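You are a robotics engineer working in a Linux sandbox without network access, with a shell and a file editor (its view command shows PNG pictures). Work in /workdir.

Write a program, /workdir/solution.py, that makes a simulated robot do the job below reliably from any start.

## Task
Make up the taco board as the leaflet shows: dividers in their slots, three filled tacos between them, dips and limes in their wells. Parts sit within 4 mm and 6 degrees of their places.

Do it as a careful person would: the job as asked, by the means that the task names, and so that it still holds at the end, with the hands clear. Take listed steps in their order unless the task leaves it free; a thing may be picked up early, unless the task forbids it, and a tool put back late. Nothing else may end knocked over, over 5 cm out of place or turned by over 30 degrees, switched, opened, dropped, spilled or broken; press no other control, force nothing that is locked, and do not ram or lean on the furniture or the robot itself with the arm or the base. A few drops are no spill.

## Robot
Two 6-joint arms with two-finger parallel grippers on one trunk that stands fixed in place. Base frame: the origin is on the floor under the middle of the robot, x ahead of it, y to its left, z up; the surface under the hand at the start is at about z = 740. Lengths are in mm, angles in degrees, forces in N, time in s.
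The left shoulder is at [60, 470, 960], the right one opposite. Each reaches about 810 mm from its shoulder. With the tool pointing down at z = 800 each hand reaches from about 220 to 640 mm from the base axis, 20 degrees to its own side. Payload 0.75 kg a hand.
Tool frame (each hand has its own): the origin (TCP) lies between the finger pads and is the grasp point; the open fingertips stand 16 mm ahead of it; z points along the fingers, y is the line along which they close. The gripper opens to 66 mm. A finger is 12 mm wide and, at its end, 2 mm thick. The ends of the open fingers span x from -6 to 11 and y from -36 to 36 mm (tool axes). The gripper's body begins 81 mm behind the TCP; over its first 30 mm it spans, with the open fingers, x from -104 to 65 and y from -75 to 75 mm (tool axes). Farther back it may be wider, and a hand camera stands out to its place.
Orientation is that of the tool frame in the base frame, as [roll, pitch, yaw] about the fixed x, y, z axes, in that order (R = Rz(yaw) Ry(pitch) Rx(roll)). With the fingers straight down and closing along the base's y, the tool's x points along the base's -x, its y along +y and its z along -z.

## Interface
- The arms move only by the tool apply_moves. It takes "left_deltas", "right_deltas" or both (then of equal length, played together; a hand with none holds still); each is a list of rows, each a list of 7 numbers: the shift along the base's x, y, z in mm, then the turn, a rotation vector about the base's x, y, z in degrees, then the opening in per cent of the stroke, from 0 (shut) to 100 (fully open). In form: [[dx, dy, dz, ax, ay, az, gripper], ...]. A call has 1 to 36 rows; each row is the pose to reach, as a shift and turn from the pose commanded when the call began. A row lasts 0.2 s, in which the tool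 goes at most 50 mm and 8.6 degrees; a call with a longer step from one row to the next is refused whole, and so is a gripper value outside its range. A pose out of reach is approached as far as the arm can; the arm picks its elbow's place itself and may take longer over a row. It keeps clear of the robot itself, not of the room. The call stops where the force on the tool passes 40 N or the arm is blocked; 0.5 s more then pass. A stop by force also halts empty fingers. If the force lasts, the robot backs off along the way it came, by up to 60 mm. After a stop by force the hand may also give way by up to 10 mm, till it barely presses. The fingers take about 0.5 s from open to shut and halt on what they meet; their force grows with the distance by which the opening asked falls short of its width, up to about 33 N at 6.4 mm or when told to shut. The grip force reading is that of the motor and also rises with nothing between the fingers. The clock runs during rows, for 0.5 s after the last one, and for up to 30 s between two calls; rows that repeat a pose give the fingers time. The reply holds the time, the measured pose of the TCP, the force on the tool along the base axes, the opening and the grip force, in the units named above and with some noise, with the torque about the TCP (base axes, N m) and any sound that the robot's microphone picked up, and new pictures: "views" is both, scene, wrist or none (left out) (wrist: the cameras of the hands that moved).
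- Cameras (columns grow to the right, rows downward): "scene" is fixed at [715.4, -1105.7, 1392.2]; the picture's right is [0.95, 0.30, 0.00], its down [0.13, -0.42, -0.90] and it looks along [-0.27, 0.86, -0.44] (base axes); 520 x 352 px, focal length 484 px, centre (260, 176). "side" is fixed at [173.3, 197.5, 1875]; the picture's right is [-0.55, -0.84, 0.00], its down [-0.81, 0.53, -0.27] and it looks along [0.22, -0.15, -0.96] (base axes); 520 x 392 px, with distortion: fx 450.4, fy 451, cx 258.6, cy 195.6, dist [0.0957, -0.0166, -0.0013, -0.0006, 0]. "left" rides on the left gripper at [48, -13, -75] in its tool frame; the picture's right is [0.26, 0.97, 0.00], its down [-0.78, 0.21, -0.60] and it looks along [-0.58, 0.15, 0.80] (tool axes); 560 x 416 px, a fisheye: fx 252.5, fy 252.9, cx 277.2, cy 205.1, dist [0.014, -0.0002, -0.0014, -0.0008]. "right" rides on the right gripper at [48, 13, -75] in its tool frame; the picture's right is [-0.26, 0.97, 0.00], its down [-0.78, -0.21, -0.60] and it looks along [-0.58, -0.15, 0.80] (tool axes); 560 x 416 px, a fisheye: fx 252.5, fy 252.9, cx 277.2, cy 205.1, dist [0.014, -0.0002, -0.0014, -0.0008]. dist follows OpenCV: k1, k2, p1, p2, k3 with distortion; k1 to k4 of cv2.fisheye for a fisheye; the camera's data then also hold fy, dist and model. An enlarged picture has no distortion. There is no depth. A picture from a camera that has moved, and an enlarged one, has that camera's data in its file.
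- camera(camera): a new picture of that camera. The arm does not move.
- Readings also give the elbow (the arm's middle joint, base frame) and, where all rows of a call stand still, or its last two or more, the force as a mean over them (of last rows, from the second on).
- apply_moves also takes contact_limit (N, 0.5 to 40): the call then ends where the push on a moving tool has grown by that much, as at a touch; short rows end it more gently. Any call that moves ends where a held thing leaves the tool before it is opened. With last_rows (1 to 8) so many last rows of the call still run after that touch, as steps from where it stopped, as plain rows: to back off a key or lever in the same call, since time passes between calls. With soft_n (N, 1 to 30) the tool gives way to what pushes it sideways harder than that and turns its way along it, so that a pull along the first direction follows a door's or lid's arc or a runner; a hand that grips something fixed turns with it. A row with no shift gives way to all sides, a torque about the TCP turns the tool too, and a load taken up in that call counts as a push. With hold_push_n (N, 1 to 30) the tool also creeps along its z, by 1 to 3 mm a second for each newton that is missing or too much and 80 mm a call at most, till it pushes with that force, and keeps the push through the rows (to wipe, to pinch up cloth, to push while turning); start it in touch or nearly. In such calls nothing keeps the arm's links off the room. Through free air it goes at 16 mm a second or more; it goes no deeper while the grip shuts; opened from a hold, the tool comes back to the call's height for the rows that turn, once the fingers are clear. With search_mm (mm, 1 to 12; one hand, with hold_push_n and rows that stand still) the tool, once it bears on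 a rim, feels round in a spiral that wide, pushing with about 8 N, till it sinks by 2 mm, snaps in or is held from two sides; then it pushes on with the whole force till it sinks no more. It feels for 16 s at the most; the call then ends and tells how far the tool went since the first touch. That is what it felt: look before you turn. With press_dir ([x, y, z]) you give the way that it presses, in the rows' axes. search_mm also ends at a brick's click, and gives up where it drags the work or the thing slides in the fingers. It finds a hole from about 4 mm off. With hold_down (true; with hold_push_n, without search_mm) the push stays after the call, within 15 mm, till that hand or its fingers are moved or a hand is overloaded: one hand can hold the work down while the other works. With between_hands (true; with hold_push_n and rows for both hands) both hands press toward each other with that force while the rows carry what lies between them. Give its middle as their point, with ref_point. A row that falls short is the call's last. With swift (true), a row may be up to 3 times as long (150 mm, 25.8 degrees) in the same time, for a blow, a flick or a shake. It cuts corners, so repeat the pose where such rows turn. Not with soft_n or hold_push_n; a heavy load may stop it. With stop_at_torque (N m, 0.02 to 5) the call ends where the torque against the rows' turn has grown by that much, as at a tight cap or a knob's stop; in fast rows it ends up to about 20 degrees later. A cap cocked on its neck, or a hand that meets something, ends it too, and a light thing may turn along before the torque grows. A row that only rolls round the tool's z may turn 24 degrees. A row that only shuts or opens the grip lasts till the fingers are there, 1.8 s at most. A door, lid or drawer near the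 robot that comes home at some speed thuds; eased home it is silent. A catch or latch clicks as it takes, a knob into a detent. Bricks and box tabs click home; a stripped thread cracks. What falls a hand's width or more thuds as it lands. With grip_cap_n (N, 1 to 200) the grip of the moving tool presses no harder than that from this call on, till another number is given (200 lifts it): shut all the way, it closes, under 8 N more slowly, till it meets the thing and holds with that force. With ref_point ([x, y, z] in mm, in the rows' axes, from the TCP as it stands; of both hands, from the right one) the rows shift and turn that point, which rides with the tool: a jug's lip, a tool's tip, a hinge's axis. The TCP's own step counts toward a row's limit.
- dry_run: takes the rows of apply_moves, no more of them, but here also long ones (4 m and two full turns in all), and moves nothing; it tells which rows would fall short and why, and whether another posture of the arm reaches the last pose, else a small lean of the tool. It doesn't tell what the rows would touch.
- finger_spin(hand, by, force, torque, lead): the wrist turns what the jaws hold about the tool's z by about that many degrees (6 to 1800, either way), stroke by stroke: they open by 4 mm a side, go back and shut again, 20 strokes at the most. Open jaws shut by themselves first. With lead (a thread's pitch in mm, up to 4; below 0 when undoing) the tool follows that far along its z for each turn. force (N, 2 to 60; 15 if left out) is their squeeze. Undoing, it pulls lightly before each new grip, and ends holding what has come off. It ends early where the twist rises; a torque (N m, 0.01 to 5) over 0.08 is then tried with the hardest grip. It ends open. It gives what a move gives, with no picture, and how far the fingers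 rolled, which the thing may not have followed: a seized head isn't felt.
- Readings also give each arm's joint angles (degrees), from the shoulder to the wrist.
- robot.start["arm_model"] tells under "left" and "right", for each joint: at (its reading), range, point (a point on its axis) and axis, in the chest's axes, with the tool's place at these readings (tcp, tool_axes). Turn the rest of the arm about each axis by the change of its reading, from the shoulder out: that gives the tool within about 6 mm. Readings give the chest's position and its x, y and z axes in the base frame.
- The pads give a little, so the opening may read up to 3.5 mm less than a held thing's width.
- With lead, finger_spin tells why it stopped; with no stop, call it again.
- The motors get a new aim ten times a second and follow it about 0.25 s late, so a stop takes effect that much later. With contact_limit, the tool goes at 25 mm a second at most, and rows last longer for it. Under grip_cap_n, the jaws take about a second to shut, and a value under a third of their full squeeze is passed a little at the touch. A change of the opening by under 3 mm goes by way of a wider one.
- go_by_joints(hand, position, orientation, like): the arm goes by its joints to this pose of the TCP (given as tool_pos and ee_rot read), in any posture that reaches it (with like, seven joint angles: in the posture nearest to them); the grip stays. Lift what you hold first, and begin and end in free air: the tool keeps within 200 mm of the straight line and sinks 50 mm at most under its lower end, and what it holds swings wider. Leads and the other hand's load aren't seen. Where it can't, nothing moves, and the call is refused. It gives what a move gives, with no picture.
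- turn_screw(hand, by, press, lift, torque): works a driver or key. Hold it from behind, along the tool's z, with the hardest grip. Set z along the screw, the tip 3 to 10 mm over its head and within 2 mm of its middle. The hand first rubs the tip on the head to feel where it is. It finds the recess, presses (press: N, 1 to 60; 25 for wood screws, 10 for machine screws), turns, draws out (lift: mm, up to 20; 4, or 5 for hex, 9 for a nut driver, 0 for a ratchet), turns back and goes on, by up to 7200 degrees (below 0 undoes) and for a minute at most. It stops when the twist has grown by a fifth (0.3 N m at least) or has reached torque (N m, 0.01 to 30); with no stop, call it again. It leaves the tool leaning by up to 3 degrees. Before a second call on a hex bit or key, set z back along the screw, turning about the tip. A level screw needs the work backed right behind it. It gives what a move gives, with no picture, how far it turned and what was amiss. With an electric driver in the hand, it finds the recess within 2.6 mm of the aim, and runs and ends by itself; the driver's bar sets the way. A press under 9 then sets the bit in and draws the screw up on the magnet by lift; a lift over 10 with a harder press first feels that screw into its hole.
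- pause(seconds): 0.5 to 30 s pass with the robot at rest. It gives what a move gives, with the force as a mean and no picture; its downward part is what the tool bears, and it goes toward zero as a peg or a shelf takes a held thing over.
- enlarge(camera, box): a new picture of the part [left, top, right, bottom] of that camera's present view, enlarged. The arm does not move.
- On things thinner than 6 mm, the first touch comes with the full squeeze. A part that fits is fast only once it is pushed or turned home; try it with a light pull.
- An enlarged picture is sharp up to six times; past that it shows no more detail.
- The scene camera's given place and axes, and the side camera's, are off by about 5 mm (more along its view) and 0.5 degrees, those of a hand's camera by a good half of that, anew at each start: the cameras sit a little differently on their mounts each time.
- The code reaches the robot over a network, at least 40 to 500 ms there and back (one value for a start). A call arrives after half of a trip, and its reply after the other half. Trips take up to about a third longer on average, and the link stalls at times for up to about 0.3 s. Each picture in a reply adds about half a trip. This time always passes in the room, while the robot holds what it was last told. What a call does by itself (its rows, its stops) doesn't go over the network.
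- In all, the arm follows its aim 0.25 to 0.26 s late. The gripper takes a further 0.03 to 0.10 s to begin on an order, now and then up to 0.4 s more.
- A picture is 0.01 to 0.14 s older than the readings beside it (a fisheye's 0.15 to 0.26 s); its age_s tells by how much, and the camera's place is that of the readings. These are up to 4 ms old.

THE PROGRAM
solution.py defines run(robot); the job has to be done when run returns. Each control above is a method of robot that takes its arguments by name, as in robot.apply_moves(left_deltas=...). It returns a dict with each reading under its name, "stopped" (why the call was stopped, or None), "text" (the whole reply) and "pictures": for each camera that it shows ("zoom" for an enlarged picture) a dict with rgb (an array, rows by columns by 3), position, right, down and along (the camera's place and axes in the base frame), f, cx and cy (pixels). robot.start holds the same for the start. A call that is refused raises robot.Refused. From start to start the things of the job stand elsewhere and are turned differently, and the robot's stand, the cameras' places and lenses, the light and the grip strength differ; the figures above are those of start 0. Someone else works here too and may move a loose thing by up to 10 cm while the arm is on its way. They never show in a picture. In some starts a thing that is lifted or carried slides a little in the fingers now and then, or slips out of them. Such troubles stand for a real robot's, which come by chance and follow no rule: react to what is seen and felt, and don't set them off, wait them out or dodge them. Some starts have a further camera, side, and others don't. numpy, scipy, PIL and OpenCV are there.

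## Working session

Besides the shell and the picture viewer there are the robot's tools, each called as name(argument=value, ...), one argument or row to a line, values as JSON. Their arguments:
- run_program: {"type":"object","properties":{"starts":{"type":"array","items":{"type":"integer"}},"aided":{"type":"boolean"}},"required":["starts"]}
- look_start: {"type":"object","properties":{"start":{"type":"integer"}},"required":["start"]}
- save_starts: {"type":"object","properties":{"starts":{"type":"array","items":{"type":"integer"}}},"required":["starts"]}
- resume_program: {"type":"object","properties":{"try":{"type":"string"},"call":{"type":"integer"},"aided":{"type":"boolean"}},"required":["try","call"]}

Start 0 reads:
time: 0.0
left_tool_pos: [397.6, 128.0, 958.3]
left_ee_rot: [179.5, -0.5, 179.9]
left_contact_force: [1.1, 0.0, 0.2]
left_wrist_torque: [0.05, 0.05, 0.0]
left_opening: 65.8
left_grip_force: 0.1
left_joint angles: [45.3, 26.3, 0.0, 72.2, 0.0, 82.2, 45.2]
left_elbow: [188.8, 337.2, 1205.2]
right_tool_pos: [403.0, -235.7, 1001.8]
right_ee_rot: [-179.6, -0.5, -179.8]
right_contact_force: [1.4, -0.6, -1.1]
right_wrist_torque: [-0.01, -0.02, 0.02]
right_opening: 65.8
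right_grip_force: 0.0
right_joint angles: [34.3, 12.0, 0.0, 85.6, 0.0, 83.1, 34.1]
right_elbow: [158.7, -401.6, 1239.8]
chest position: [-0.0, -0.0, 960.0]
chest axes: [[1.0, 0.0, 0.0], [0.0, 1.0, 0.0], [0.0, 0.0, 1.0]]
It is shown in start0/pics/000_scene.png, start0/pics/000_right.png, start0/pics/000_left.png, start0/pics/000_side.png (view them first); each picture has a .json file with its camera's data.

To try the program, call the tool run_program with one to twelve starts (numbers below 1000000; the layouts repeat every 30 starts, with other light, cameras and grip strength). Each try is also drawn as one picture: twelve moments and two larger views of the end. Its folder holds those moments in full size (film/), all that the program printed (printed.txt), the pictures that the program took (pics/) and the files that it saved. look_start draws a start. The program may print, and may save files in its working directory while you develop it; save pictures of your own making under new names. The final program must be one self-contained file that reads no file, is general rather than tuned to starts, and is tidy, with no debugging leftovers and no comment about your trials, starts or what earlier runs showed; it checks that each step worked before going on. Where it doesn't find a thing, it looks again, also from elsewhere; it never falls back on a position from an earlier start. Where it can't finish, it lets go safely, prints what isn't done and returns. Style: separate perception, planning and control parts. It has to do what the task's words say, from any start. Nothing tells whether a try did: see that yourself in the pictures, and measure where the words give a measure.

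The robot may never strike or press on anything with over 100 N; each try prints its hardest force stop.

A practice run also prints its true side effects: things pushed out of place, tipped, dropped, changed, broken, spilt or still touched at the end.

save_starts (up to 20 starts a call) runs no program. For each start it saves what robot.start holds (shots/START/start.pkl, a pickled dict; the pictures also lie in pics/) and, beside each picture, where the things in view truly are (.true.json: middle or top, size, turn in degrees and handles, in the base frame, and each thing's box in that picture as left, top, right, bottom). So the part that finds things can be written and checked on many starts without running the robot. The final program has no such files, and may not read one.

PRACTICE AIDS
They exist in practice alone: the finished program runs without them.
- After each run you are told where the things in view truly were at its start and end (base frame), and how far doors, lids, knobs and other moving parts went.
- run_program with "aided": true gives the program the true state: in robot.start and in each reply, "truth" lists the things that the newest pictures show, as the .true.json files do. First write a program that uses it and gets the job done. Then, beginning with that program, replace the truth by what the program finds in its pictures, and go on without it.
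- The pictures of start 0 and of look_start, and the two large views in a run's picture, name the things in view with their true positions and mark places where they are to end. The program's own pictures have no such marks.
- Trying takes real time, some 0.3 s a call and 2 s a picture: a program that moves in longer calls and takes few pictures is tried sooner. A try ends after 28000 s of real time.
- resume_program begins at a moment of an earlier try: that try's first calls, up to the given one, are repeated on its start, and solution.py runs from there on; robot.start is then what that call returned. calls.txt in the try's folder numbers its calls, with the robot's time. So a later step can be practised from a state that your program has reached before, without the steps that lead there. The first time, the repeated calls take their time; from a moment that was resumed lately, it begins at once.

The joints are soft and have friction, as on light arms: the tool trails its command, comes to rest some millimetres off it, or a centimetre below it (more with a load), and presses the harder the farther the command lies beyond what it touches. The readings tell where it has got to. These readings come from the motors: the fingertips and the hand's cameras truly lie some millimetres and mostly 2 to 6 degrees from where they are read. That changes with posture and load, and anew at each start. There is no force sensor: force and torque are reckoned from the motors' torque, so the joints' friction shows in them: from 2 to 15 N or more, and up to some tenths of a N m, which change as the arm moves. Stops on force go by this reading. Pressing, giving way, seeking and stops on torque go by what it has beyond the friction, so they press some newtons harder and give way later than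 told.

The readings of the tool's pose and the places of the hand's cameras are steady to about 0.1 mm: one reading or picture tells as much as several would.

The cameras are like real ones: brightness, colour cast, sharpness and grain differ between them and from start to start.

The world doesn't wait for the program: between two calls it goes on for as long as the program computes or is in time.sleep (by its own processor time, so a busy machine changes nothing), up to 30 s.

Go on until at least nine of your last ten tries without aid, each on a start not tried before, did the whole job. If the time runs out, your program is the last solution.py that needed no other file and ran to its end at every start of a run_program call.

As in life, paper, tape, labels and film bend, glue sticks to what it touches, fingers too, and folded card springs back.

```bash
cd /workdir && ls -laR . | head -50 && cat start0/pics/*.json && nproc && free -g && python3 -V
```

```text
.:
total 16
drwxr-xr-x  4 agent agent 4096 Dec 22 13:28 .
drwxr-xr-x 22 root  root  4096 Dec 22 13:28 ..
drwxr-xr-x  2 agent agent 4096 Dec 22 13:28 pics
drwxr-xr-x  3 agent agent 4096 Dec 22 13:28 start0

./pics:
total 8
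drwxr-xr-x 2 agent agent 4096 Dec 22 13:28 .
drwxr-xr-x 4 agent agent 4096 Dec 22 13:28 ..

./start0:
total 12
drwxr-xr-x 3 agent agent 4096 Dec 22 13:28 .
drwxr-xr-x 4 agent agent 4096 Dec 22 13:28 ..
drwxr-xr-x 2 agent agent 4096 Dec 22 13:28 pics

./start0/pics:
total 1224
drwxr-xr-x 2 agent agent   4096 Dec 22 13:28 .
drwxr-xr-x 3 agent agent   4096 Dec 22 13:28 ..
-rw-r--r-- 1 agent agent    273 Jan  1  1970 000_left.json
-rw-r--r-- 1 agent agent 330575 Jan  1  1970 000_left.png
-rw-r--r-- 1 agent agent    276 Jan  1  1970 000_right.json
-rw-r--r-- 1 agent agent 294503 Jan  1  1970 000_right.png
-rw-r--r-- 1 agent agent    197 Jan  1  1970 000_scene.json
-rw-r--r-- 1 agent agent 285046 Jan  1  1970 000_scene.png
-rw-r--r-- 1 agent agent    275 Jan  1  1970 000_side.json
-rw-r--r-- 1 agent agent 315298 Jan  1  1970 000_side.png
{"position": [349.6, 115.1, 1033.7], "right": [-0.2544, 0.9671, 0.0108], "down": [0.7811, 0.1989, 0.5919], "along": [0.5703, 0.1591, -0.8059], "f": 252.5, "cx": 277.2, "cy": 205.1, "fy": 252.9, "dist": [0.014, -0.0002, -0.0014, -0.0008], "model": "fisheye", "age_s": 0.187}{"position": [355.4, -223.4, 1077.2], "right": [0.2522, 0.9676, -0.0079], "down": [0.7815, -0.1989, 0.5914], "along": [0.5706, -0.1554, -0.8064], "f": 252.5, "cx": 277.2, "cy": 205.1, "fy": 252.9, "dist": [0.014, -0.0002, -0.0014, -0.0008], "model": "fisheye", "age_s": 0.171}{"position": [715.4, -1105.7, 1392.2], "right": [0.9547, 0.2976, 0.0], "down": [0.1303, -0.4179, -0.8991], "along": [-0.2676, 0.8584, -0.4377], "f": 483.6, "cx": 260.0, "cy": 176.0, "age_s": 0.062}{"position": [173.3, 197.5, 1875.0], "right": [-0.5472, -0.837, 0.0], "down": [-0.8063, 0.5272, -0.2681], "along": [0.2244, -0.1467, -0.9634], "f": 450.4, "cx": 258.6, "cy": 195.6, "fy": 451.0, "dist": [0.0957,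 -0.0166, -0.0013, -0.0006, 0], "model": "radial", "age_s": 0.06}2
               total        used        free      shared  buff/cache   available
Mem:               3           0           3           0           0           3
Swap:              0           0           0
Python 3.13.15
```

View /workdir/start0/pics/000_scene.png

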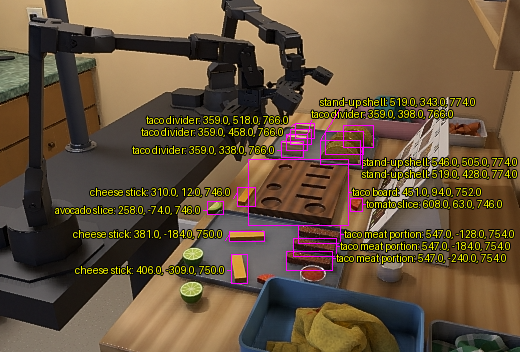

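View /workdir/start0/pics/000_side.png

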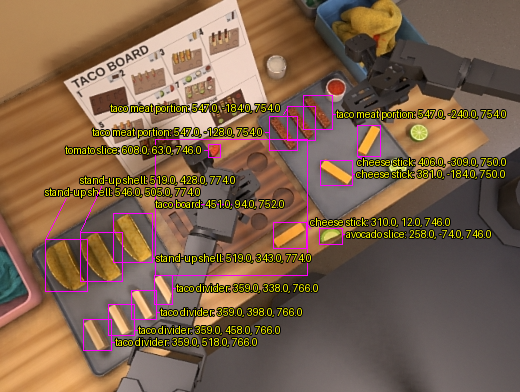

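View /workdir/start0/pics/000_left.png

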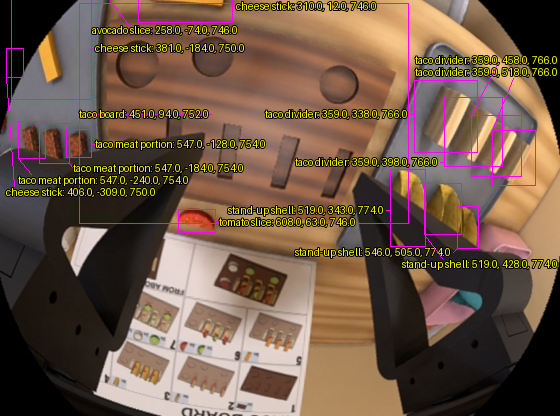

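View /workdir/start0/pics/000_right.png

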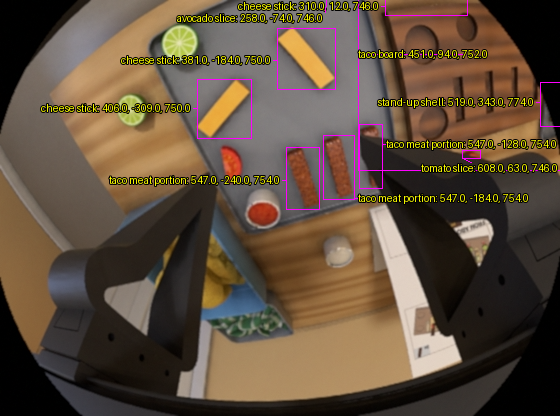

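save_starts(
  starts=[0,1,2,3,4,5,6,7,8,9,10,11,12,13,14,15,16,17,18,19],
)

```text
shots/0: start.pkl, pics/000_scene.true.json, pics/000_right.true.json, pics/000_left.true.json, pics/000_side.true.json
shots/1: start.pkl, pics/000_scene.true.json, pics/000_right.true.json, pics/000_left.true.json, pics/000_side.true.json
shots/2: start.pkl, pics/000_scene.true.json, pics/000_right.true.json, pics/000_left.true.json, pics/000_side.true.json
shots/3: start.pkl, pics/000_scene.true.json, pics/000_right.true.json, pics/000_left.true.json, pics/000_side.true.json
shots/4: start.pkl, pics/000_scene.true.json, pics/000_right.true.json, pics/000_left.true.json, pics/000_side.true.json
shots/5: start.pkl, pics/000_scene.true.json, pics/000_right.true.json, pics/000_left.true.json, pics/000_side.true.json
shots/6: start.pkl, pics/000_scene.true.json, pics/000_right.true.json, pics/000_left.true.json, pics/000_side.true.json
shots/7: start.pkl, pics/000_scene.true.json, pics/000_right.true.json, pics/000_left.true.json, pics/000_side.true.json
shots/8: start.pkl, pics/000_scene.true.json, pics/000_right.true.json, pics/000_left.true.json, pics/000_side.true.json
shots/9: start.pkl, pics/000_scene.true.json, pics/000_right.true.json, pics/000_left.true.json, pics/000_side.true.json
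shots/10: start.pkl, pics/000_scene.true.json, pics/000_right.true.json, pics/000_left.true.json, pics/000_side.true.json
shots/11: start.pkl, pics/000_scene.true.json, pics/000_right.true.json, pics/000_left.true.json, pics/000_side.true.json
shots/12: start.pkl, pics/000_scene.true.json, pics/000_right.true.json, pics/000_left.true.json, pics/000_side.true.json
shots/13: start.pkl, pics/000_scene.true.json, pics/000_right.true.json, pics/000_left.true.json, pics/000_side.true.json
shots/14: start.pkl, pics/000_scene.true.json, pics/000_right.true.json, pics/000_left.true.json, pics/000_side.true.json
shots/15: start.pkl, pics/000_scene.true.json, pics/000_right.true.json, pics/000_left.true.json, pics/000_side.true.json
shots/16: start.pkl, pics/000_scene.true.json, pics/000_right.true.json, pics/000_left.true.json, pics/000_side.true.json
shots/17: start.pkl, pics/000_scene.true.json, pics/000_right.true.json, pics/000_left.true.json, pics/000_side.true.json
shots/18: start.pkl, pics/000_scene.true.json, pics/000_right.true.json, pics/000_left.true.json, pics/000_side.true.json
shots/19: start.pkl, pics/000_scene.true.json, pics/000_right.true.json, pics/000_left.true.json, pics/000_side.true.json
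```

save_starts(
  starts=[20,21,22,23,24,25,26,27,28,29],
)

```text
shots/20: start.pkl, pics/000_scene.true.json, pics/000_right.true.json, pics/000_left.true.json, pics/000_side.true.json
shots/21: start.pkl, pics/000_scene.true.json, pics/000_right.true.json, pics/000_left.true.json, pics/000_side.true.json
shots/22: start.pkl, pics/000_scene.true.json, pics/000_right.true.json, pics/000_left.true.json, pics/000_side.true.json
shots/23: start.pkl, pics/000_scene.true.json, pics/000_right.true.json, pics/000_left.true.json, pics/000_side.true.json
shots/24: start.pkl, pics/000_scene.true.json, pics/000_right.true.json, pics/000_left.true.json, pics/000_side.true.json
shots/25: start.pkl, pics/000_scene.true.json, pics/000_right.true.json, pics/000_left.true.json, pics/000_side.true.json
shots/26: start.pkl, pics/000_scene.true.json, pics/000_right.true.json, pics/000_left.true.json, pics/000_side.true.json
shots/27: start.pkl, pics/000_scene.true.json, pics/000_right.true.json, pics/000_left.true.json, pics/000_side.true.json
shots/28: start.pkl, pics/000_scene.true.json, pics/000_right.true.json, pics/000_left.true.json, pics/000_side.true.json
shots/29: start.pkl, pics/000_scene.true.json, pics/000_right.true.json, pics/000_left.true.json, pics/000_side.true.json
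```

```bash
cd /workdir && ls shots/0 shots/0/pics pics && for f in shots/0/pics/*.true.json; do echo $f; cat $f; echo; done; python3 -c "
import pickle
d=pickle.load(open('shots/0/start.pkl','rb'))
for k,v in d.items():
    if k!='pictures': print(k, repr(v))
for k,v in d['pictures'].items():
    print(k,{a:(b if a!='rgb' else b.shape) for a,b in v.items()})
"; pip list 2>/dev/null
```

```text
pics:

shots/0:
pics
start.pkl

shots/0/pics:
000_left.json
000_left.png
000_left.true.json
000_right.json
000_right.png
000_right.true.json
000_scene.json
000_scene.png
000_scene.true.json
000_side.json
000_side.png
000_side.true.json
shots/0/pics/000_left.true.json
{"time_s": 0.0, "things": [{"name": "taco board", "centre": [451.0, 94.0, 752.0], "size": [320.0, 220.0, 24.0], "yaw": -89.0, "tilt": 0, "foot_top_z": [740.0, 764.0], "box": [79, 3, 408, 223]}, {"name": "taco divider", "centre": [359.0, 518.0, 766.0], "size": [18.0, 70.0, 44.0], "yaw": -90.0, "tilt": 0, "foot_top_z": [744.0, 788.0], "box": [492, 130, 535, 185]}, {"name": "taco divider", "centre": [359.0, 458.0, 766.0], "size": [18.0, 70.0, 44.0], "yaw": -90.0, "tilt": 0, "foot_top_z": [744.0, 788.0], "box": [471, 115, 521, 176]}, {"name": "taco divider", "centre": [359.0, 398.0, 766.0], "size": [18.0, 70.0, 44.0], "yaw": -90.0, "tilt": 0, "foot_top_z": [744.0, 788.0], "box": [444, 97, 502, 166]}, {"name": "taco divider", "centre": [359.0, 338.0, 766.0], "size": [18.0, 70.0, 44.0], "yaw": -90.0, "tilt": 0, "foot_top_z": [744.0, 788.0], "box": [414, 80, 477, 152]}, {"name": "stand-up shell", "centre": [546.0, 505.0, 774.0], "size": [51.0, 124.0, 59.0], "yaw": 86.0, "tilt": 0, "foot_top_z": [744.0, 803.0], "box": [457, 206, 478, 248]}, {"name": "taco meat portion", "centre": [547.0, -128.0, 754.0], "size": [25.0, 99.0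, 20.0], "yaw": -90.0, "tilt": 0, "foot_top_z": [744.0, 764.0], "box": [66, 129, 91, 157]}, {"name": "cheese stick", "centre": [310.0, 12.0, 746.0], "size": [24.0, 84.0, 12.0], "yaw": 180.0, "tilt": 0, "foot_top_z": [740.0, 752.0], "box": [138, -34, 232, 22]}, {"name": "tomato slice", "centre": [608.0, 63.0, 746.0], "size": [25.0, 58.0, 12.0], "yaw": 175.0, "tilt": 0, "foot_top_z": [740.0, 752.0], "box": [178, 209, 215, 232]}, {"name": "stand-up shell", "centre": [519.0, 428.0, 774.0], "size": [51.0, 124.0, 59.0], "yaw": -90.0, "tilt": 0, "foot_top_z": [744.0, 803.0], "box": [424, 183, 461, 234]}, {"name": "taco meat portion", "centre": [547.0, -184.0, 754.0], "size": [25.0, 99.0, 20.0], "yaw": -90.0, "tilt": 0, "foot_top_z": [744.0, 764.0], "box": [39, 123, 69, 163]}, {"name": "cheese stick", "centre": [381.0, -184.0, 750.0], "size": [24.0, 84.0, 12.0], "yaw": 111.0, "tilt": 0, "foot_top_z": [744.0, 756.0], "box": [11, -3, 91, 99]}, {"name": "avocado slice", "centre": [258.0, -74.0, 746.0], "size": [25.0, 58.0, 12.0], "yaw": -9.0, "tilt": 0, "foot_top_z": [740.0, 752.0], "box": [92, -70, 164, -23]}, {"name": "stand-up shell", "centre": [519.0, 343.0, 774.0], "size": [51.0, 124.0, 59.0], "yaw": -90.0, "tilt": 0, "foot_top_z": [744.0, 803.0], "box": [390, 169, 425, 246]}, {"name": "taco meat portion", "centre": [547.0, -240.0, 754.0], "size": [25.0, 99.0, 20.0], "yaw": -90.0, "tilt": 0, "foot_top_z": [744.0, 764.0], "box": [18, 121, 45, 158]}, {"name": "cheese stick", "centre": [406.0, -309.0, 750.0], "size": [24.0, 84.0, 12.0], "yaw": 27.0, "tilt": 0, "foot_top_z": [744.0, 756.0], "box": [6, 48, 23, 77]}]}
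shots/0/pics/000_right.true.json
{"time_s": 0.0, "things": [{"name": "taco board", "centre": [451.0, 94.0, 752.0], "size": [320.0, 220.0, 24.0], "yaw": -89.0, "tilt": 0, "foot_top_z": [740.0, 764.0], "box": [358, -59, 566, 170]}, {"name": "taco divider", "centre": [359.0, 518.0, 766.0], "size": [18.0, 70.0, 44.0], "yaw": -90.0, "tilt": 0, "foot_top_z": [744.0, 788.0]}, {"name": "taco divider", "centre": [359.0, 458.0, 766.0], "size": [18.0, 70.0, 44.0], "yaw": -90.0, "tilt": 0, "foot_top_z": [744.0, 788.0]}, {"name": "taco divider", "centre": [359.0, 398.0, 766.0], "size": [18.0, 70.0, 44.0], "yaw": -90.0, "tilt": 0, "foot_top_z": [744.0, 788.0]}, {"name": "taco divider", "centre": [359.0, 338.0, 766.0], "size": [18.0, 70.0, 44.0], "yaw": -90.0, "tilt": 0, "foot_top_z": [744.0, 788.0]}, {"name": "stand-up shell", "centre": [546.0, 505.0, 774.0], "size": [51.0, 124.0, 59.0], "yaw": 86.0, "tilt": 0, "foot_top_z": [744.0, 803.0]}, {"name": "taco meat portion", "centre": [547.0, -128.0, 754.0], "size": [25.0, 99.0, 20.0], "yaw": -90.0, "tilt": 0, "foot_top_z": [744.0, 764.0], "box": [359, 124, 382, 188]}, {"name": "cheese stick", "centre": [310.0, 12.0, 746.0], "size": [24.0, 84.0, 12.0], "yaw": 180.0, "tilt": 0, "foot_top_z": [740.0, 752.0], "box": [385, -45, 467, 15]}, {"name": "tomato slice", "centre": [608.0, 63.0, 746.0], "size": [25.0, 58.0, 12.0], "yaw": 175.0, "tilt": 0, "foot_top_z": [740.0, 752.0], "box": [462, 150, 480, 158]}, {"name": "stand-up shell", "centre": [519.0, 428.0, 774.0], "size": [51.0, 124.0, 59.0], "yaw": -90.0, "tilt": 0, "foot_top_z": [744.0, 803.0]}, {"name": "taco meat portion", "centre": [547.0, -184.0, 754.0], "size": [25.0, 99.0, 20.0], "yaw": -90.0, "tilt": 0, "foot_top_z": [744.0, 764.0], "box": [323, 135, 354, 199]}, {"name": "cheese stick",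 "centre": [381.0, -184.0, 750.0], "size": [24.0, 84.0, 12.0], "yaw": 111.0, "tilt": 0, "foot_top_z": [744.0, 756.0], "box": [277, 28, 335, 89]}, {"name": "avocado slice", "centre": [258.0, -74.0, 746.0], "size": [25.0, 58.0, 12.0], "yaw": -9.0, "tilt": 0, "foot_top_z": [740.0, 752.0], "box": [329, -64, 388, -31]}, {"name": "stand-up shell", "centre": [519.0, 343.0, 774.0], "size": [51.0, 124.0, 59.0], "yaw": -90.0, "tilt": 0, "foot_top_z": [744.0, 803.0], "box": [540, 82, 560, 126]}, {"name": "taco meat portion", "centre": [547.0, -240.0, 754.0], "size": [25.0, 99.0, 20.0], "yaw": -90.0, "tilt": 0, "foot_top_z": [744.0, 764.0], "box": [286, 147, 319, 209]}, {"name": "cheese stick", "centre": [406.0, -309.0, 750.0], "size": [24.0, 84.0, 12.0], "yaw": 27.0, "tilt": 0, "foot_top_z": [744.0, 756.0], "box": [197, 79, 251, 138]}]}
shots/0/pics/000_scene.true.json
{"time_s": 0.0, "things": [{"name": "taco board", "centre": [451.0, 94.0, 752.0], "size": [320.0, 220.0, 24.0], "yaw": -89.0, "tilt": 0, "foot_top_z": [740.0, 764.0], "box": [248, 159, 348, 225]}, {"name": "taco divider", "centre": [359.0, 518.0, 766.0], "size": [18.0, 70.0, 44.0], "yaw": -90.0, "tilt": 0, "foot_top_z": [744.0, 788.0], "box": [295, 123, 314, 138]}, {"name": "taco divider", "centre": [359.0, 458.0, 766.0], "size": [18.0, 70.0, 44.0], "yaw": -90.0, "tilt": 0, "foot_top_z": [744.0, 788.0], "box": [290, 129, 311, 144]}, {"name": "taco divider", "centre": [359.0, 398.0, 766.0], "size": [18.0, 70.0, 44.0], "yaw": -90.0, "tilt": 0, "foot_top_z": [744.0, 788.0], "box": [286, 134, 307, 150]}, {"name": "taco divider", "centre": [359.0, 338.0, 766.0], "size": [18.0, 70.0, 44.0], "yaw": -90.0, "tilt": 0, "foot_top_z": [744.0, 788.0], "box": [281, 141, 303, 157]}, {"name": "stand-up shell", "centre": [546.0, 505.0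, 774.0], "size": [51.0, 124.0, 59.0], "yaw": 86.0, "tilt": 0, "foot_top_z": [744.0, 803.0], "box": [343, 125, 373, 147]}, {"name": "taco meat portion", "centre": [547.0, -128.0, 754.0], "size": [25.0, 99.0, 20.0], "yaw": -90.0, "tilt": 0, "foot_top_z": [744.0, 764.0], "box": [298, 225, 340, 243]}, {"name": "cheese stick", "centre": [310.0, 12.0, 746.0], "size": [24.0, 84.0, 12.0], "yaw": 180.0, "tilt": 0, "foot_top_z": [740.0, 752.0], "box": [237, 187, 255, 206]}, {"name": "tomato slice", "centre": [608.0, 63.0, 746.0], "size": [25.0, 58.0, 12.0], "yaw": 175.0, "tilt": 0, "foot_top_z": [740.0, 752.0], "box": [350, 198, 362, 211]}, {"name": "stand-up shell", "centre": [519.0, 428.0, 774.0], "size": [51.0, 124.0, 59.0], "yaw": -90.0, "tilt": 0, "foot_top_z": [744.0, 803.0], "box": [325, 131, 363, 154]}, {"name": "taco meat portion", "centre": [547.0, -184.0, 754.0], "size": [25.0, 99.0, 20.0], "yaw": -90.0, "tilt": 0, "foot_top_z": [744.0, 764.0], "box": [293, 238, 336, 256]}, {"name": "cheese stick", "centre": [381.0, -184.0, 750.0], "size": [24.0, 84.0, 12.0], "yaw": 111.0, "tilt": 0, "foot_top_z": [744.0, 756.0], "box": [229, 231, 264, 241]}, {"name": "avocado slice", "centre": [258.0, -74.0, 746.0], "size": [25.0, 58.0, 12.0], "yaw": -9.0, "tilt": 0, "foot_top_z": [740.0, 752.0], "box": [207, 201, 223, 214]}, {"name": "stand-up shell", "centre": [519.0, 343.0, 774.0], "size": [51.0, 124.0, 59.0], "yaw": -90.0, "tilt": 0, "foot_top_z": [744.0, 803.0], "box": [320, 140, 360, 164]}, {"name": "taco meat portion", "centre": [547.0, -240.0, 754.0], "size": [25.0, 99.0, 20.0], "yaw": -90.0, "tilt": 0, "foot_top_z": [744.0, 764.0], "box": [286, 251, 332, 270]}, {"name": "cheese stick", "centre": [406.0, -309.0, 750.0], "size": [24.0, 84.0, 12.0], "yaw": 27.0, "tilt": 0, "foot_top_z":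 [744.0, 756.0], "box": [231, 254, 247, 283]}]}
shots/0/pics/000_side.true.json
{"time_s": 0.0, "things": [{"name": "taco board", "centre": [451.0, 94.0, 752.0], "size": [320.0, 220.0, 24.0], "yaw": -89.0, "tilt": 0, "foot_top_z": [740.0, 764.0], "box": [155, 139, 307, 275]}, {"name": "taco divider", "centre": [359.0, 518.0, 766.0], "size": [18.0, 70.0, 44.0], "yaw": -90.0, "tilt": 0, "foot_top_z": [744.0, 788.0], "box": [83, 319, 111, 350]}, {"name": "taco divider", "centre": [359.0, 458.0, 766.0], "size": [18.0, 70.0, 44.0], "yaw": -90.0, "tilt": 0, "foot_top_z": [744.0, 788.0], "box": [108, 304, 134, 335]}, {"name": "taco divider", "centre": [359.0, 398.0, 766.0], "size": [18.0, 70.0, 44.0], "yaw": -90.0, "tilt": 0, "foot_top_z": [744.0, 788.0], "box": [131, 290, 156, 319]}, {"name": "taco divider", "centre": [359.0, 338.0, 766.0], "size": [18.0, 70.0, 44.0], "yaw": -90.0, "tilt": 0, "foot_top_z": [744.0, 788.0], "box": [154, 275, 172, 304]}, {"name": "stand-up shell", "centre": [546.0, 505.0, 774.0], "size": [51.0, 124.0, 59.0], "yaw": 86.0, "tilt": 0, "foot_top_z": [744.0, 803.0], "box": [45, 239, 87, 291]}, {"name": "taco meat portion", "centre": [547.0, -128.0, 754.0], "size": [25.0, 99.0, 20.0], "yaw": -90.0, "tilt": 0, "foot_top_z": [744.0, 764.0], "box": [269, 116, 297, 150]}, {"name": "cheese stick", "centre": [310.0, 12.0, 746.0], "size": [24.0, 84.0, 12.0], "yaw": 180.0, "tilt": 0, "foot_top_z": [740.0, 752.0], "box": [273, 222, 306, 248]}, {"name": "tomato slice", "centre": [608.0, 63.0, 746.0], "size": [25.0, 58.0, 12.0], "yaw": 175.0, "tilt": 0, "foot_top_z": [740.0, 752.0], "box": [208, 144, 220, 157]}, {"name": "stand-up shell", "centre": [519.0, 428.0, 774.0], "size": [51.0, 124.0, 59.0], "yaw": -90.0, "tilt": 0, "foot_top_z": [744.0, 803.0], "box": [80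, 232, 122, 281]}, {"name": "taco meat portion", "centre": [547.0, -184.0, 754.0], "size": [25.0, 99.0, 20.0], "yaw": -90.0, "tilt": 0, "foot_top_z": [744.0, 764.0], "box": [287, 106, 315, 140]}, {"name": "cheese stick", "centre": [381.0, -184.0, 750.0], "size": [24.0, 84.0, 12.0], "yaw": 111.0, "tilt": 0, "foot_top_z": [744.0, 756.0], "box": [320, 160, 352, 185]}, {"name": "avocado slice", "centre": [258.0, -74.0, 746.0], "size": [25.0, 58.0, 12.0], "yaw": -9.0, "tilt": 0, "foot_top_z": [740.0, 752.0], "box": [319, 228, 342, 244]}, {"name": "stand-up shell", "centre": [519.0, 343.0, 774.0], "size": [51.0, 124.0, 59.0], "yaw": -90.0, "tilt": 0, "foot_top_z": [744.0, 803.0], "box": [113, 213, 152, 262]}, {"name": "taco meat portion", "centre": [547.0, -240.0, 754.0], "size": [25.0, 99.0, 20.0], "yaw": -90.0, "tilt": 0, "foot_top_z": [744.0, 764.0], "box": [303, 95, 332, 129]}, {"name": "cheese stick", "centre": [406.0, -309.0, 750.0], "size": [24.0, 84.0, 12.0], "yaw": 27.0, "tilt": 0, "foot_top_z": [744.0, 756.0], "box": [357, 125, 380, 156]}]}
stopped None
text 'time: 0.0\nleft_tool_pos: [397.6, 128.0, 958.3]\nleft_ee_rot: [179.5, -0.5, 179.9]\nleft_contact_force: [1.1, 0.0, 0.2]\nleft_wrist_torque: [0.05, 0.05, 0.0]\nleft_opening: 65.8\nleft_grip_force: 0.1\nleft_joint angles: [45.3, 26.3, 0.0, 72.2, 0.0, 82.2, 45.2]\nleft_elbow: [188.8, 337.2, 1205.2]\nright_tool_pos: [403.0, -235.7, 1001.8]\nright_ee_rot: [-179.6, -0.5, -179.8]\nright_contact_force: [1.4, -0.6, -1.1]\nright_wrist_torque: [-0.01, -0.02, 0.02]\nright_opening: 65.8\nright_grip_force: 0.0\nright_joint angles: [34.3, 12.0, 0.0, 85.6, 0.0, 83.1, 34.1]\nright_elbow: [158.7, -401.6, 1239.8]\nchest position: [-0.0, -0.0, 960.0]\nchest axes: [[1.0, 0.0, 0.0], [0.0, 1.0, 0.0], [0.0, 0.0, 1.0]]'
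time 0.0
left_tool_pos [397.6, 128.0, 958.3]
left_ee_rot [179.5, -0.5, 179.9]
left_contact_force [1.1, 0.0, 0.2]
left_wrist_torque [0.05, 0.05, 0.0]
left_opening 65.8
left_grip_force 0.1
left_joint angles [45.3, 26.3, 0.0, 72.2, 0.0, 82.2, 45.2]
left_elbow [188.8, 337.2, 1205.2]
right_tool_pos [403.0, -235.7, 1001.8]
right_ee_rot [-179.6, -0.5, -179.8]
right_contact_force [1.4, -0.6, -1.1]
right_wrist_torque [-0.01, -0.02, 0.02]
right_opening 65.8
right_grip_force 0.0
right_joint angles [34.3, 12.0, 0.0, 85.6, 0.0, 83.1, 34.1]
right_elbow [158.7, -401.6, 1239.8]
chest position [-0.0, -0.0, 960.0]
chest axes [[1.0, 0.0, 0.0], [0.0, 1.0, 0.0], [0.0, 0.0, 1.0]]
arm_model {'left': {'at': [45.34, 26.28, 0.0, 72.25, 0.05, 82.2, 45.17], 'range': [[-175.0, 175.0], [-104.0, 70.0], [0.0, 0.0], [2.0, 178.0], [-175.0, 175.0], [-105.0, 126.0], [-175.0, 175.0]], 'point': [[60.0, 470.0, -48.0], [60.0, 470.0, 0.0], [60.0, 470.0, 0.0], [190.9, 337.5, 242.6], [329.9, 196.9, 213.0], [399.5, 126.5, 198.1], [398.5, 127.4, 93.4]], 'axis': [[0.0, 0.0, -1.0], [0.7112, 0.7029, 0.0], [0.0, 0.0, 0.0], [0.7112, 0.7029, 0.0], [-0.6952, 0.7034, 0.1483], [0.7112, 0.703, -0.0008], [0.0095, -0.0085, 0.9999]], 'slides': [False, False, False, False, False, False, False], 'tcp': [397.6, 128.2, -1.6], 'tool_axes': [[-1.0, 0.002, 0.0087], [0.0021, 1.0, 0.0084], [-0.0087, 0.0085, -0.9999]]}, 'right': {'at': [34.3, 11.95, 0.0, 85.6, 0.01, 83.11, 34.09], 'range': [[-175.0, 175.0], [-104.0, 70.0], [0.0, 0.0], [2.0, 178.0], [-175.0, 175.0], [-105.0, 126.0], [-175.0, 175.0]], 'point': [[60.0, -470.0, -48.1], [60.0, -470.0, 0.0], [60.0, -470.0, 0.0], [159.4, -402.2, 281.2], [323.2, -290.4, 254.9], [405.1, -234.6, 241.7], [404.1, -235.2, 137.0]], 'axis': [[0.0, 0.0, 1.0], [-0.5636, 0.8261, 0.0], [0.0, 0.0, 0.0], [-0.5636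, 0.8261, 0.0], [0.8189, 0.5587, -0.1314], [-0.5636, 0.8261, 0.0001], [-0.0097, -0.0065, -0.9999]], 'slides': [False, False, False, False, False, False, False], 'tcp': [403.3, -235.8, 42.0], 'tool_axes': [[-1.0, -0.0029, 0.0089], [-0.0029, 1.0, -0.0064], [-0.0089, -0.0065, -0.9999]]}}
scene {'position': array([  715.4, -1105.7,  1392.2]), 'right': array([0.9547, 0.2976, 0.    ]), 'down': array([ 0.1303, -0.4179, -0.8991]), 'along': array([-0.2676,  0.8584, -0.4377]), 'f': 483.6, 'cx': 260.0, 'cy': 176.0, 'age_s': 0.062, 'rgb': (352, 520, 3)}
right {'position': array([ 355.4, -223.4, 1077.2]), 'right': array([ 0.2522,  0.9676, -0.0079]), 'down': array([ 0.7815, -0.1989,  0.5914]), 'along': array([ 0.5706, -0.1554, -0.8064]), 'f': 252.5, 'cx': 277.2, 'cy': 205.1, 'fy': 252.9, 'dist': array([ 0.014 , -0.0002, -0.0014, -0.0008]), 'model': 'fisheye', 'age_s': 0.171, 'rgb': (416, 560, 3)}
left {'position': array([ 349.6,  115.1, 1033.7]), 'right': array([-0.2544,  0.9671,  0.0108]), 'down': array([0.7811, 0.1989, 0.5919]), 'along': array([ 0.5703,  0.1591, -0.8059]), 'f': 252.5, 'cx': 277.2, 'cy': 205.1, 'fy': 252.9, 'dist': array([ 0.014 , -0.0002, -0.0014, -0.0008]), 'model': 'fisheye', 'age_s': 0.187, 'rgb': (416, 560, 3)}
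side {'position': array([ 173.3,  197.5, 1875. ]), 'right': array([-0.5472, -0.837 ,  0.    ]), 'down': array([-0.8063,  0.5272, -0.2681]), 'along': array([ 0.2244, -0.1467, -0.9634]), 'f': 450.4, 'cx': 258.6, 'cy': 195.6, 'fy': 451.0, 'dist': array([ 0.0957, -0.0166, -0.0013, -0.0006,  0.    ]), 'model': 'radial', 'age_s': 0.06, 'rgb': (392, 520, 3)}
```

```bash
cd /workdir && mkdir -p tmp && cat > tmp/ov.py <<'E'
import pickle, json, glob, numpy as np, cv2
for s in range(30):
    d=pickle.load(open(f'shots/{s}/start.pkl','rb'))
    th={}
    for f in glob.glob(f'shots/{s}/pics/*.true.json'):
        for t in json.load(open(f))['things']:
            th[(t['name'],tuple(t['centre']))]=t
    print(s, list(d['pictures']), d['left_tool_pos'], d['right_tool_pos'], d['pictures']['scene']['position'], d['pictures'].get('side',{}).get('position'), d['chest position'])
    print('   ', '; '.join(f"{k[0].split()[-1] if 'slice' not in k[0] else k[0][:3]} {int(k[1][0])},{int(k[1][1])},{int(k[1][2])}/{int(t['yaw'])}" for k,t in sorted(th.items())))
E
python3 tmp/ov.py
```

```text
0 ['scene', 'right', 'left', 'side'] [397.6, 128.0, 958.3] [403.0, -235.7, 1001.8] [  715.4 -1105.7  1392.2] [ 173.3  197.5 1875. ] [-0.0, -0.0, 960.0]
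    avo 258,-74,746/-9; stick 310,12,746/180; stick 381,-184,750/111; stick 406,-309,750/27; shell 519,343,774/-90; shell 519,428,774/-90; shell 546,505,774/86; board 451,94,752/-89; divider 359,338,766/-90; divider 359,398,766/-90; divider 359,458,766/-90; divider 359,518,766/-90; portion 547,-240,754/-90; portion 547,-184,754/-90; portion 547,-128,754/-90; tom 608,63,746/175
1 ['scene', 'right', 'left', 'side'] [320.2, 151.7, 1062.5] [283.9, -57.8, 1053.9] [ 110.7 -859.1 1157.4] [ 327.4  249.2 1949.8] [0.2, 0.0, 960.1]
    avo 284,-95,750/-154; stick 217,18,746/147; stick 379,-190,750/-90; stick 379,-134,750/-90; shell 310,662,770/99; shell 469,393,774/-90; shell 469,478,774/-90; board 388,161,752/-91; divider 309,388,766/-90; divider 309,448,766/-90; divider 309,568,766/-90; divider 318,510,766/83; portion 497,-134,754/-90; portion 535,-233,754/-25; portion 553,127,750/175; tom 239,266,746/17
2 ['scene', 'right', 'left', 'side'] [276.6, 87.9, 1079.3] [321.8, -148.6, 1052.3] [  33.1 -821.3 1339.7] [ 671.7  -85.3 1916.2] [-0.0, 0.1, 959.8]
    avo 386,-209,750/-176; stick 460,-177,750/86; stick 479,-240,750/-90; stick 479,-128,750/-90; shell 569,343,774/-90; shell 569,428,774/-90; shell 569,513,774/-90; board 535,106,752/-91; divider 409,338,766/-90; divider 409,398,766/-90; divider 409,458,766/-90; divider 427,501,766/-74; portion 597,-184,754/-90; portion 621,-135,754/-92; portion 735,-248,750/-172; tom 347,98,746/-149
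3 ['scene', 'right', 'left', 'side'] [279.0, 79.3, 1085.8] [328.4, -131.6, 1041.0] [ 602.1 -874.  1144. ] [ 146.6   29.7 1870.4] [-0.0, 0.1, 959.9]
    avo 404,-418,746/44; stick 320,-124,750/-100; stick 379,-240,750/-90; stick 379,-184,750/-90; shell 446,331,774/-92; shell 469,428,774/-90; shell 469,513,774/-90; board 413,101,752/-84; divider 309,338,766/-90; divider 309,458,766/-90; divider 333,395,766/79; divider 341,505,766/102; portion 497,-240,754/-90; portion 525,-315,754/0; portion 656,-209,750/-25; tom 236,199,746/-167
4 ['scene', 'right', 'left', 'side'] [356.1, 220.0, 1061.7] [285.2, -52.4, 1078.9] [ 269.5 -723.7 1262.7] [ 220.8  286.1 1852. ] [-0.2, -0.0, 960.1]
    avo 379,-84,750/-90; stick 479,-140,750/-90; stick 479,-84,750/-90; stick 479,-28,750/-90; shell 569,443,774/-90; shell 569,528,774/-90; shell 569,613,774/-90; board 507,212,752/-90; divider 409,438,766/-90; divider 409,498,766/-90; divider 409,558,766/-90; divider 409,618,766/-90; portion 597,-140,754/-90; portion 614,-40,754/61; portion 658,62,750/-179; tom 339,144,746/-168
5 ['scene', 'right', 'left', 'side'] [341.6, 92.6, 986.6] [317.3, -156.6, 1079.4] [ -10.4 -799.5 1290.5] [ 243.1  340.9 1816.9] [0.0, 0.0, 960.3]
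    avo 335,176,746/-174; stick 463,-203,750/-23; stick 479,-290,750/-90; stick 604,-187,750/-114; shell 561,299,774/-75; shell 569,378,774/-90; shell 569,463,774/-90; board 505,59,752/-88; divider 409,288,766/-90; divider 409,408,766/-90; divider 409,468,766/-90; divider 434,349,766/-81; portion 442,-482,750/81; portion 597,-290,754/-90; portion 758,-281,750/166; tom 368,-213,750/179
6 ['scene', 'right', 'left', 'side'] [383.3, 223.9, 1031.1] [350.5, -48.4, 985.2] [-335.5 -439.4 1218.2] [ -16.7  404.7 2147. ] [0.1, 0.1, 959.8]
    avo 267,79,746/-19; stick 429,-190,750/-90; stick 429,-134,750/-90; stick 429,-78,750/-90; shell 519,393,774/-90; shell 519,478,774/-90; shell 519,563,774/-90; board 452,150,752/-89; divider 359,388,766/-90; divider 359,448,766/-90; divider 359,508,766/-90; divider 359,568,766/-90; portion 547,-190,754/-90; portion 547,-134,754/-90; portion 547,-78,754/-90; tom 282,231,746/107
7 ['scene', 'right', 'left', 'side'] [353.7, 6.6, 956.8] [417.5, -424.4, 1024.3] [ 642.4 -914.2 1119.1] [ 150.7  286.3 1883.3] [0.1, -0.1, 959.9]
    avo 279,-234,750/-90; stick 224,-87,746/133; stick 379,-178,750/-90; stick 391,-241,750/-42; shell 340,539,770/91; shell 424,395,774/93; shell 459,294,774/-89; board 399,41,752/-91; divider 285,408,766/-32; divider 295,465,766/-89; divider 298,345,766/-89; divider 299,285,766/-89; portion 503,-219,754/67; portion 552,15,750/-12; portion 618,-246,750/-163; tom 267,-432,746/112
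8 ['scene', 'right', 'left', 'side'] [284.2, 57.9, 1051.2] [343.1, -239.4, 1038.8] [  261.9 -1361.1  1227.8] [  63.3  226.6 1827.2] [0.0, -0.1, 960.0]
    avo 245,-59,746/-93; stick 269,-300,750/163; stick 383,-334,750/-91; stick 384,-278,750/-91; shell 469,243,774/-90; shell 469,328,774/-90; shell 469,413,774/-90; board 410,6,752/-89; divider 299,403,766/74; divider 309,298,766/-90; divider 309,358,766/-90; divider 323,245,766/94; portion 501,-336,754/-91; portion 502,-280,754/-91; portion 502,-224,754/-91; tom 260,57,746/-19
9 ['scene', 'right', 'left', 'side'] [342.3, 91.8, 1007.0] [303.1, -183.7, 1086.7] [ 909.3 -734.3 1323.1] [ 225.5   66.7 1895.7] [0.1, 0.0, 960.1]
    avo 311,-289,746/7; stick 388,-477,746/-132; stick 479,-290,750/-90; stick 497,-191,750/-137; shell 332,124,770/19; shell 569,378,774/-90; shell 569,463,774/-90; board 513,43,752/-92; divider 409,288,766/-90; divider 409,348,766/-90; divider 409,408,766/-90; divider 433,468,766/-145; portion 597,-290,754/-90; portion 597,-234,754/-90; portion 597,-178,754/-90; tom 335,-99,746/-24
10 ['scene', 'right', 'left', 'side'] [342.8, 90.0, 1006.8] [306.3, -177.5, 1088.6] [ 488.8 -896.8 1227.6] [ 129.8  176.3 1898.1] [-0.0, 0.1, 960.1]
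    avo 233,94,746/4; stick 379,-240,750/-90; stick 379,-184,750/-90; stick 379,-128,750/-90; shell 435,537,774/87; shell 446,351,774/-84; shell 469,428,774/-90; board 414,94,752/-90; divider 309,338,766/-90; divider 309,398,766/-90; divider 309,518,766/-90; divider 336,452,766/113; portion 497,-240,754/-90; portion 497,-184,754/-90; portion 497,-128,754/-90; tom 269,-155,750/-112
11 ['scene', 'right', 'left', 'side'] [352.2, 39.0, 990.3] [319.2, -271.0, 1071.2] [ 167.6 -913.6 1175.7] [  28.   162.7 2182.7] [-0.1, -0.2, 959.9]
    avo 351,-304,750/-125; stick 310,-455,746/-130; stick 379,-178,750/-90; stick 390,-371,750/-85; shell 458,285,774/-91; shell 460,370,774/-91; shell 462,455,774/-91; board 398,38,752/-90; divider 298,283,766/-91; divider 301,403,766/-91; divider 302,463,766/-91; divider 322,353,766/-108; portion 497,-290,754/-90; portion 497,-234,754/-90; portion 497,-178,754/-90; tom 233,-92,746/-130
12 ['scene', 'right', 'left', 'side'] [344.2, 83.1, 996.3] [405.9, -252.1, 988.9] [ 891.7 -725.5 1320.1] [ 164.6  127.2 1973.8] [-0.1, -0.2, 960.1]
    avo 329,-184,750/-90; stick 348,-416,746/-33; stick 370,-126,750/-99; stick 429,-184,750/-90; shell 337,631,770/124; shell 519,343,774/-90; shell 519,513,774/-90; board 424,98,752/-90; divider 359,398,766/-90; divider 359,458,766/-90; divider 359,518,766/-90; divider 390,327,766/-74; portion 535,-233,754/-179; portion 596,-164,754/180; portion 611,28,750/-8; tom 267,-59,746/80
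13 ['scene', 'right', 'left', 'side'] [353.2, 25.5, 998.8] [451.3, -350.5, 1022.1] [ 171.3 -916.8 1154.4] [ 160.3  170.5 1849.6] [0.0, 0.1, 959.9]
    avo 418,-344,750/-42; stick 281,-10,746/91; stick 429,-290,750/-90; stick 463,-222,750/-165; shell 519,293,774/-90; shell 519,378,774/-90; shell 519,463,774/-90; board 454,50,752/-90; divider 359,288,766/-90; divider 359,348,766/-90; divider 359,408,766/-90; divider 381,446,766/-86; portion 547,-290,754/-90; portion 547,-234,754/-90; portion 547,-178,754/-90; tom 240,-233,746/-162
14 ['scene', 'right', 'left', 'side'] [343.4, 84.5, 989.4] [338.7, -245.5, 1055.9] [  38.6 -868.9 1140.8] [ 138.1  300.2 1836.2] [-0.1, 0.1, 959.9]
    avo 544,-326,750/70; stick 379,-240,750/-90; stick 379,-184,750/-90; stick 379,-128,750/-90; shell 459,325,774/-91; shell 463,495,774/-91; shell 493,405,774/101; board 390,111,752/168; divider 300,383,766/-91; divider 301,443,766/-91; divider 317,323,766/92; divider 336,501,766/-105; portion 497,-240,754/-90; portion 497,-184,754/-90; portion 497,-128,754/-90; tom 279,-128,750/-90
15 ['scene', 'right', 'left', 'side'] [275.1, 92.6, 1070.8] [298.7, -191.0, 1086.4] [ 143.7 -917.2 1249.3] [ 907.  -234.8 2154.1] [0.0, -0.1, 959.9]
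    avo 330,168,746/-16; stick 454,-182,750/-70; stick 466,-233,750/-90; stick 600,-368,750/-27; shell 569,293,774/-90; shell 569,378,774/-90; shell 569,463,774/-90; board 491,52,752/-88; divider 409,288,766/-90; divider 409,348,766/-90; divider 409,408,766/-90; divider 409,468,766/-90; portion 474,-483,750/147; portion 587,-258,754/79; portion 707,-218,750/-50; tom 331,-79,746/138
16 ['scene', 'right', 'left', 'side'] [284.6, 56.9, 1061.6] [411.9, -294.9, 1042.4] [ 664.9 -874.3 1262.4] [ 111.2  173.7 1916.5] [0.0, 0.1, 960.0]
    avo 275,-59,746/-165; stick 278,124,746/131; stick 429,-290,750/-90; stick 429,-178,750/-90; shell 395,576,770/-85; shell 516,410,774/4; shell 519,293,774/-90; board 485,56,752/-90; divider 347,281,766/147; divider 359,348,766/-90; divider 359,408,766/-90; divider 359,468,766/-90; portion 429,-250,754/-88; portion 547,-234,754/-90; portion 728,-314,750/-135; tom 297,-207,750/-168
17 ['scene', 'right', 'left', 'side'] [353.6, 5.0, 955.9] [346.7, -413.8, 1074.2] [   2.9 -828.6 1213.9] [ 253.   -59.7 1856.1] [0.1, 0.2, 960.0]
    avo 629,-403,750/-8; stick 353,-144,746/100; stick 479,-340,750/-90; stick 479,-284,750/-90; shell 559,236,774/-90; shell 559,321,774/-90; shell 560,406,774/-90; board 539,-3,752/-85; divider 399,232,766/-90; divider 399,292,766/-90; divider 400,412,766/-90; divider 415,354,766/76; portion 597,-340,754/-90; portion 597,-284,754/-90; portion 777,-339,750/116; tom 468,-516,746/82
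18 ['scene', 'right', 'left', 'side'] [323.5, 143.0, 1005.5] [370.0, -196.3, 1014.7] [  49.9 -822.  1300.2] [ 690.5  137.8 1854.3] [-0.0, 0.0, 959.8]
    avo 314,-229,750/70; stick 384,-316,750/-84; stick 429,-240,750/-90; stick 429,-128,750/-90; shell 519,343,774/-90; shell 519,428,774/-90; shell 519,513,774/-90; board 468,97,752/-91; divider 359,458,766/-90; divider 359,518,766/-90; divider 367,347,766/82; divider 369,413,766/88; portion 547,-240,754/-90; portion 547,-128,754/-90; portion 651,-214,750/-164; tom 302,-2,746/34
19 ['scene', 'right', 'left', 'side'] [345.6, 78.3, 1011.3] [308.0, -175.6, 1088.0] [ 261.9 -904.5 1246. ] [ 168.2  289.  1879.2] [0.0, 0.0, 960.0]
    avo 340,-139,750/174; stick 429,-240,750/-90; stick 429,-184,750/-90; stick 547,-181,750/-90; shell 480,527,774/-90; shell 497,341,774/55; shell 584,494,774/4; board 429,100,752/-93; divider 359,338,766/-90; divider 359,398,766/-90; divider 359,458,766/-90; divider 359,518,766/-90; portion 541,-280,754/1; portion 562,-114,754/101; portion 710,-181,750/24; tom 271,50,746/-23
20 ['scene', 'right', 'left', 'side'] [324.3, 141.9, 1034.3] [391.4, -145.8, 958.2] [ 146.  -816.  1083.8] [ 152.2  308.9 1875.9] [-0.1, -0.1, 960.0]
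    avo 249,-30,746/173; stick 429,-84,750/-90; stick 429,-28,750/-90; stick 437,-325,746/146; shell 519,443,774/-90; shell 519,528,774/-90; shell 519,613,774/-90; board 472,196,752/-90; divider 341,421,766/62; divider 359,498,766/-90; divider 359,558,766/-90; divider 359,618,766/-90; portion 292,105,750/-151; portion 555,-40,754/-145; portion 575,-174,754/172; tom 420,-145,750/111
21 ['scene', 'right', 'left', 'side'] [285.4, 54.3, 1061.8] [350.8, -228.2, 1078.0] [  99.4 -859.8 1119.8] [  -2.7  128.8 2248.6] [-0.0, 0.0, 959.9]
    avo 323,-136,750/-106; stick 268,29,746/-18; stick 313,-320,750/-153; stick 429,-184,750/-90; shell 334,640,770/-88; shell 515,332,774/-90; shell 515,417,774/-90; board 473,92,752/-90; divider 355,327,766/-90; divider 355,387,766/-90; divider 355,507,766/-90; divider 376,436,766/122; portion 547,-240,754/-90; portion 547,-184,754/-90; portion 696,-181,750/-18; tom 454,-236,750/102
22 ['scene', 'right', 'left', 'side'] [319.5, 153.5, 1054.7] [321.7, -147.4, 1065.5] [  38.1 -806.  1179.3] [  65.   332.2 1902.7] [0.1, -0.0, 960.0]
    avo 334,77,746/-54; stick 479,-190,750/-90; stick 479,-78,750/-90; stick 591,-86,750/-75; shell 368,692,770/-97; shell 509,551,774/-25; shell 642,540,774/10; board 504,150,752/-90; divider 409,388,766/-90; divider 409,448,766/-90; divider 409,508,766/-90; divider 409,568,766/-90; portion 597,-190,754/-90; portion 597,-134,754/-90; portion 656,180,750/-160; tom 296,-25,746/152
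23 ['scene', 'right', 'left', 'side'] [338.3, 105.6, 1017.9] [324.8, -141.1, 1050.2] [ 664.4 -824.6 1166.6] [  82.7  243.8 2175.8] [0.3, 0.1, 960.0]
    avo 284,-20,746/-93; stick 429,-240,750/-90; stick 442,-154,750/51; stick 721,-184,746/-115; shell 519,343,774/-90; shell 519,428,774/-90; shell 519,513,774/-90; board 464,95,752/-88; divider 359,338,766/-90; divider 359,398,766/-90; divider 359,458,766/-90; divider 359,518,766/-90; portion 420,-392,750/-100; portion 539,-224,754/-15; portion 547,-128,754/-90; tom 292,60,746/8
24 ['scene', 'right', 'left', 'side'] [349.2, 231.2, 1056.6] [341.7, -92.1, 994.0] [  73.1 -787.2 1235. ] [ 573.1  149.3 1954.7] [-0.0, -0.1, 959.8]
    avo 379,-134,750/-90; stick 331,107,746/-21; stick 443,-195,750/105; stick 479,-78,750/-90; shell 377,670,770/-68; shell 553,401,774/-102; shell 569,478,774/-90; board 553,147,752/-89; divider 409,388,766/-90; divider 409,448,766/-90; divider 409,508,766/-90; divider 409,568,766/-90; portion 538,-166,754/16; portion 602,-112,754/4; portion 745,-230,750/-152; tom 333,213,746/111
25 ['scene', 'right', 'left', 'side'] [286.1, 47.9, 1077.1] [352.9, -225.2, 1079.4] [  79.7 -880.5 1131.6] [ 615.7   13.5 1901.3] [-0.0, -0.1, 960.0]
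    avo 386,-189,750/65; stick 322,9,746/-19; stick 479,-220,750/-90; stick 479,-164,750/-90; shell 569,343,774/-90; shell 569,428,774/-90; shell 569,513,774/-90; board 500,107,752/-88; divider 409,398,766/-90; divider 409,458,766/-90; divider 409,518,766/-90; divider 436,336,766/79; portion 564,-85,754/-88; portion 597,-220,754/-90; portion 597,-164,754/-90; tom 470,-282,750/151
26 ['scene', 'right', 'left', 'side'] [364.0, 207.5, 1033.2] [329.1, -130.7, 988.5] [ -391.2 -1401.3  1446.4] [  76.3   10.2 1927.7] [0.0, 0.1, 960.0]
    avo 275,188,746/-11; stick 317,-390,746/-44; stick 427,-177,750/-163; stick 659,-128,746/10; shell 355,690,770/105; shell 519,393,774/-90; shell 519,478,774/-90; board 493,147,752/-88; divider 359,388,766/-90; divider 359,448,766/-90; divider 359,508,766/-90; divider 392,554,766/110; portion 415,-76,754/101; portion 544,-75,754/-72; portion 547,-134,754/-90; tom 425,-367,746/84
27 ['scene', 'right', 'left', 'side'] [328.5, 131.1, 1001.1] [320.7, -150.1, 1038.4] [ 159.1 -849.7 1113.6] [ 146.1  382.4 1842.1] [-0.0, 0.1, 959.9]
    avo 396,-198,750/-180; stick 198,-170,746/-178; stick 234,152,746/-113; stick 238,-5,746/83; shell 469,393,774/-90; shell 469,563,774/-90; shell 479,462,774/94; board 415,148,752/-93; divider 295,444,766/144; divider 309,388,766/-90; divider 309,508,766/-90; divider 309,568,766/-90; portion 473,-232,754/94; portion 497,-190,754/-90; portion 497,-134,754/-90; tom 237,76,746/-104
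28 ['scene', 'right', 'left', 'side'] [333.7, 118.6, 1005.1] [314.6, -163.1, 1086.3] [  771.  -1205.6  1167.5] [ 215.   -11.1 1880.5] [0.1, 0.0, 959.8]
    avo 561,-350,750/91; stick 316,-303,750/-134; stick 542,-194,750/-88; stick 653,-184,746/18; shell 526,340,774/-90; shell 526,425,774/-90; shell 526,510,774/-90; board 454,100,752/-90; divider 366,335,766/-90; divider 366,395,766/-90; divider 366,455,766/-90; divider 366,515,766/-90; portion 477,-125,754/-65; portion 547,-240,754/-90; portion 602,-3,750/-179; tom 421,-435,746/76
29 ['scene', 'right', 'left', 'side'] [318.9, 154.0, 1017.1] [280.9, -71.1, 1038.4] [  93.6 -837.2 1174.5] [ 156.6  469.6 1948.2] [0.1, 0.0, 960.1]
    avo 243,-338,746/-168; stick 398,-86,750/162; stick 460,-126,750/-5; stick 696,-154,746/-107; shell 418,688,770/72; shell 490,406,774/85; shell 601,424,774/0; board 468,159,752/-89; divider 359,388,766/-90; divider 359,448,766/-90; divider 359,508,766/-90; divider 359,568,766/-90; portion 547,-190,754/-90; portion 547,-134,754/-90; portion 547,-78,754/-90; tom 284,262,746/168
```

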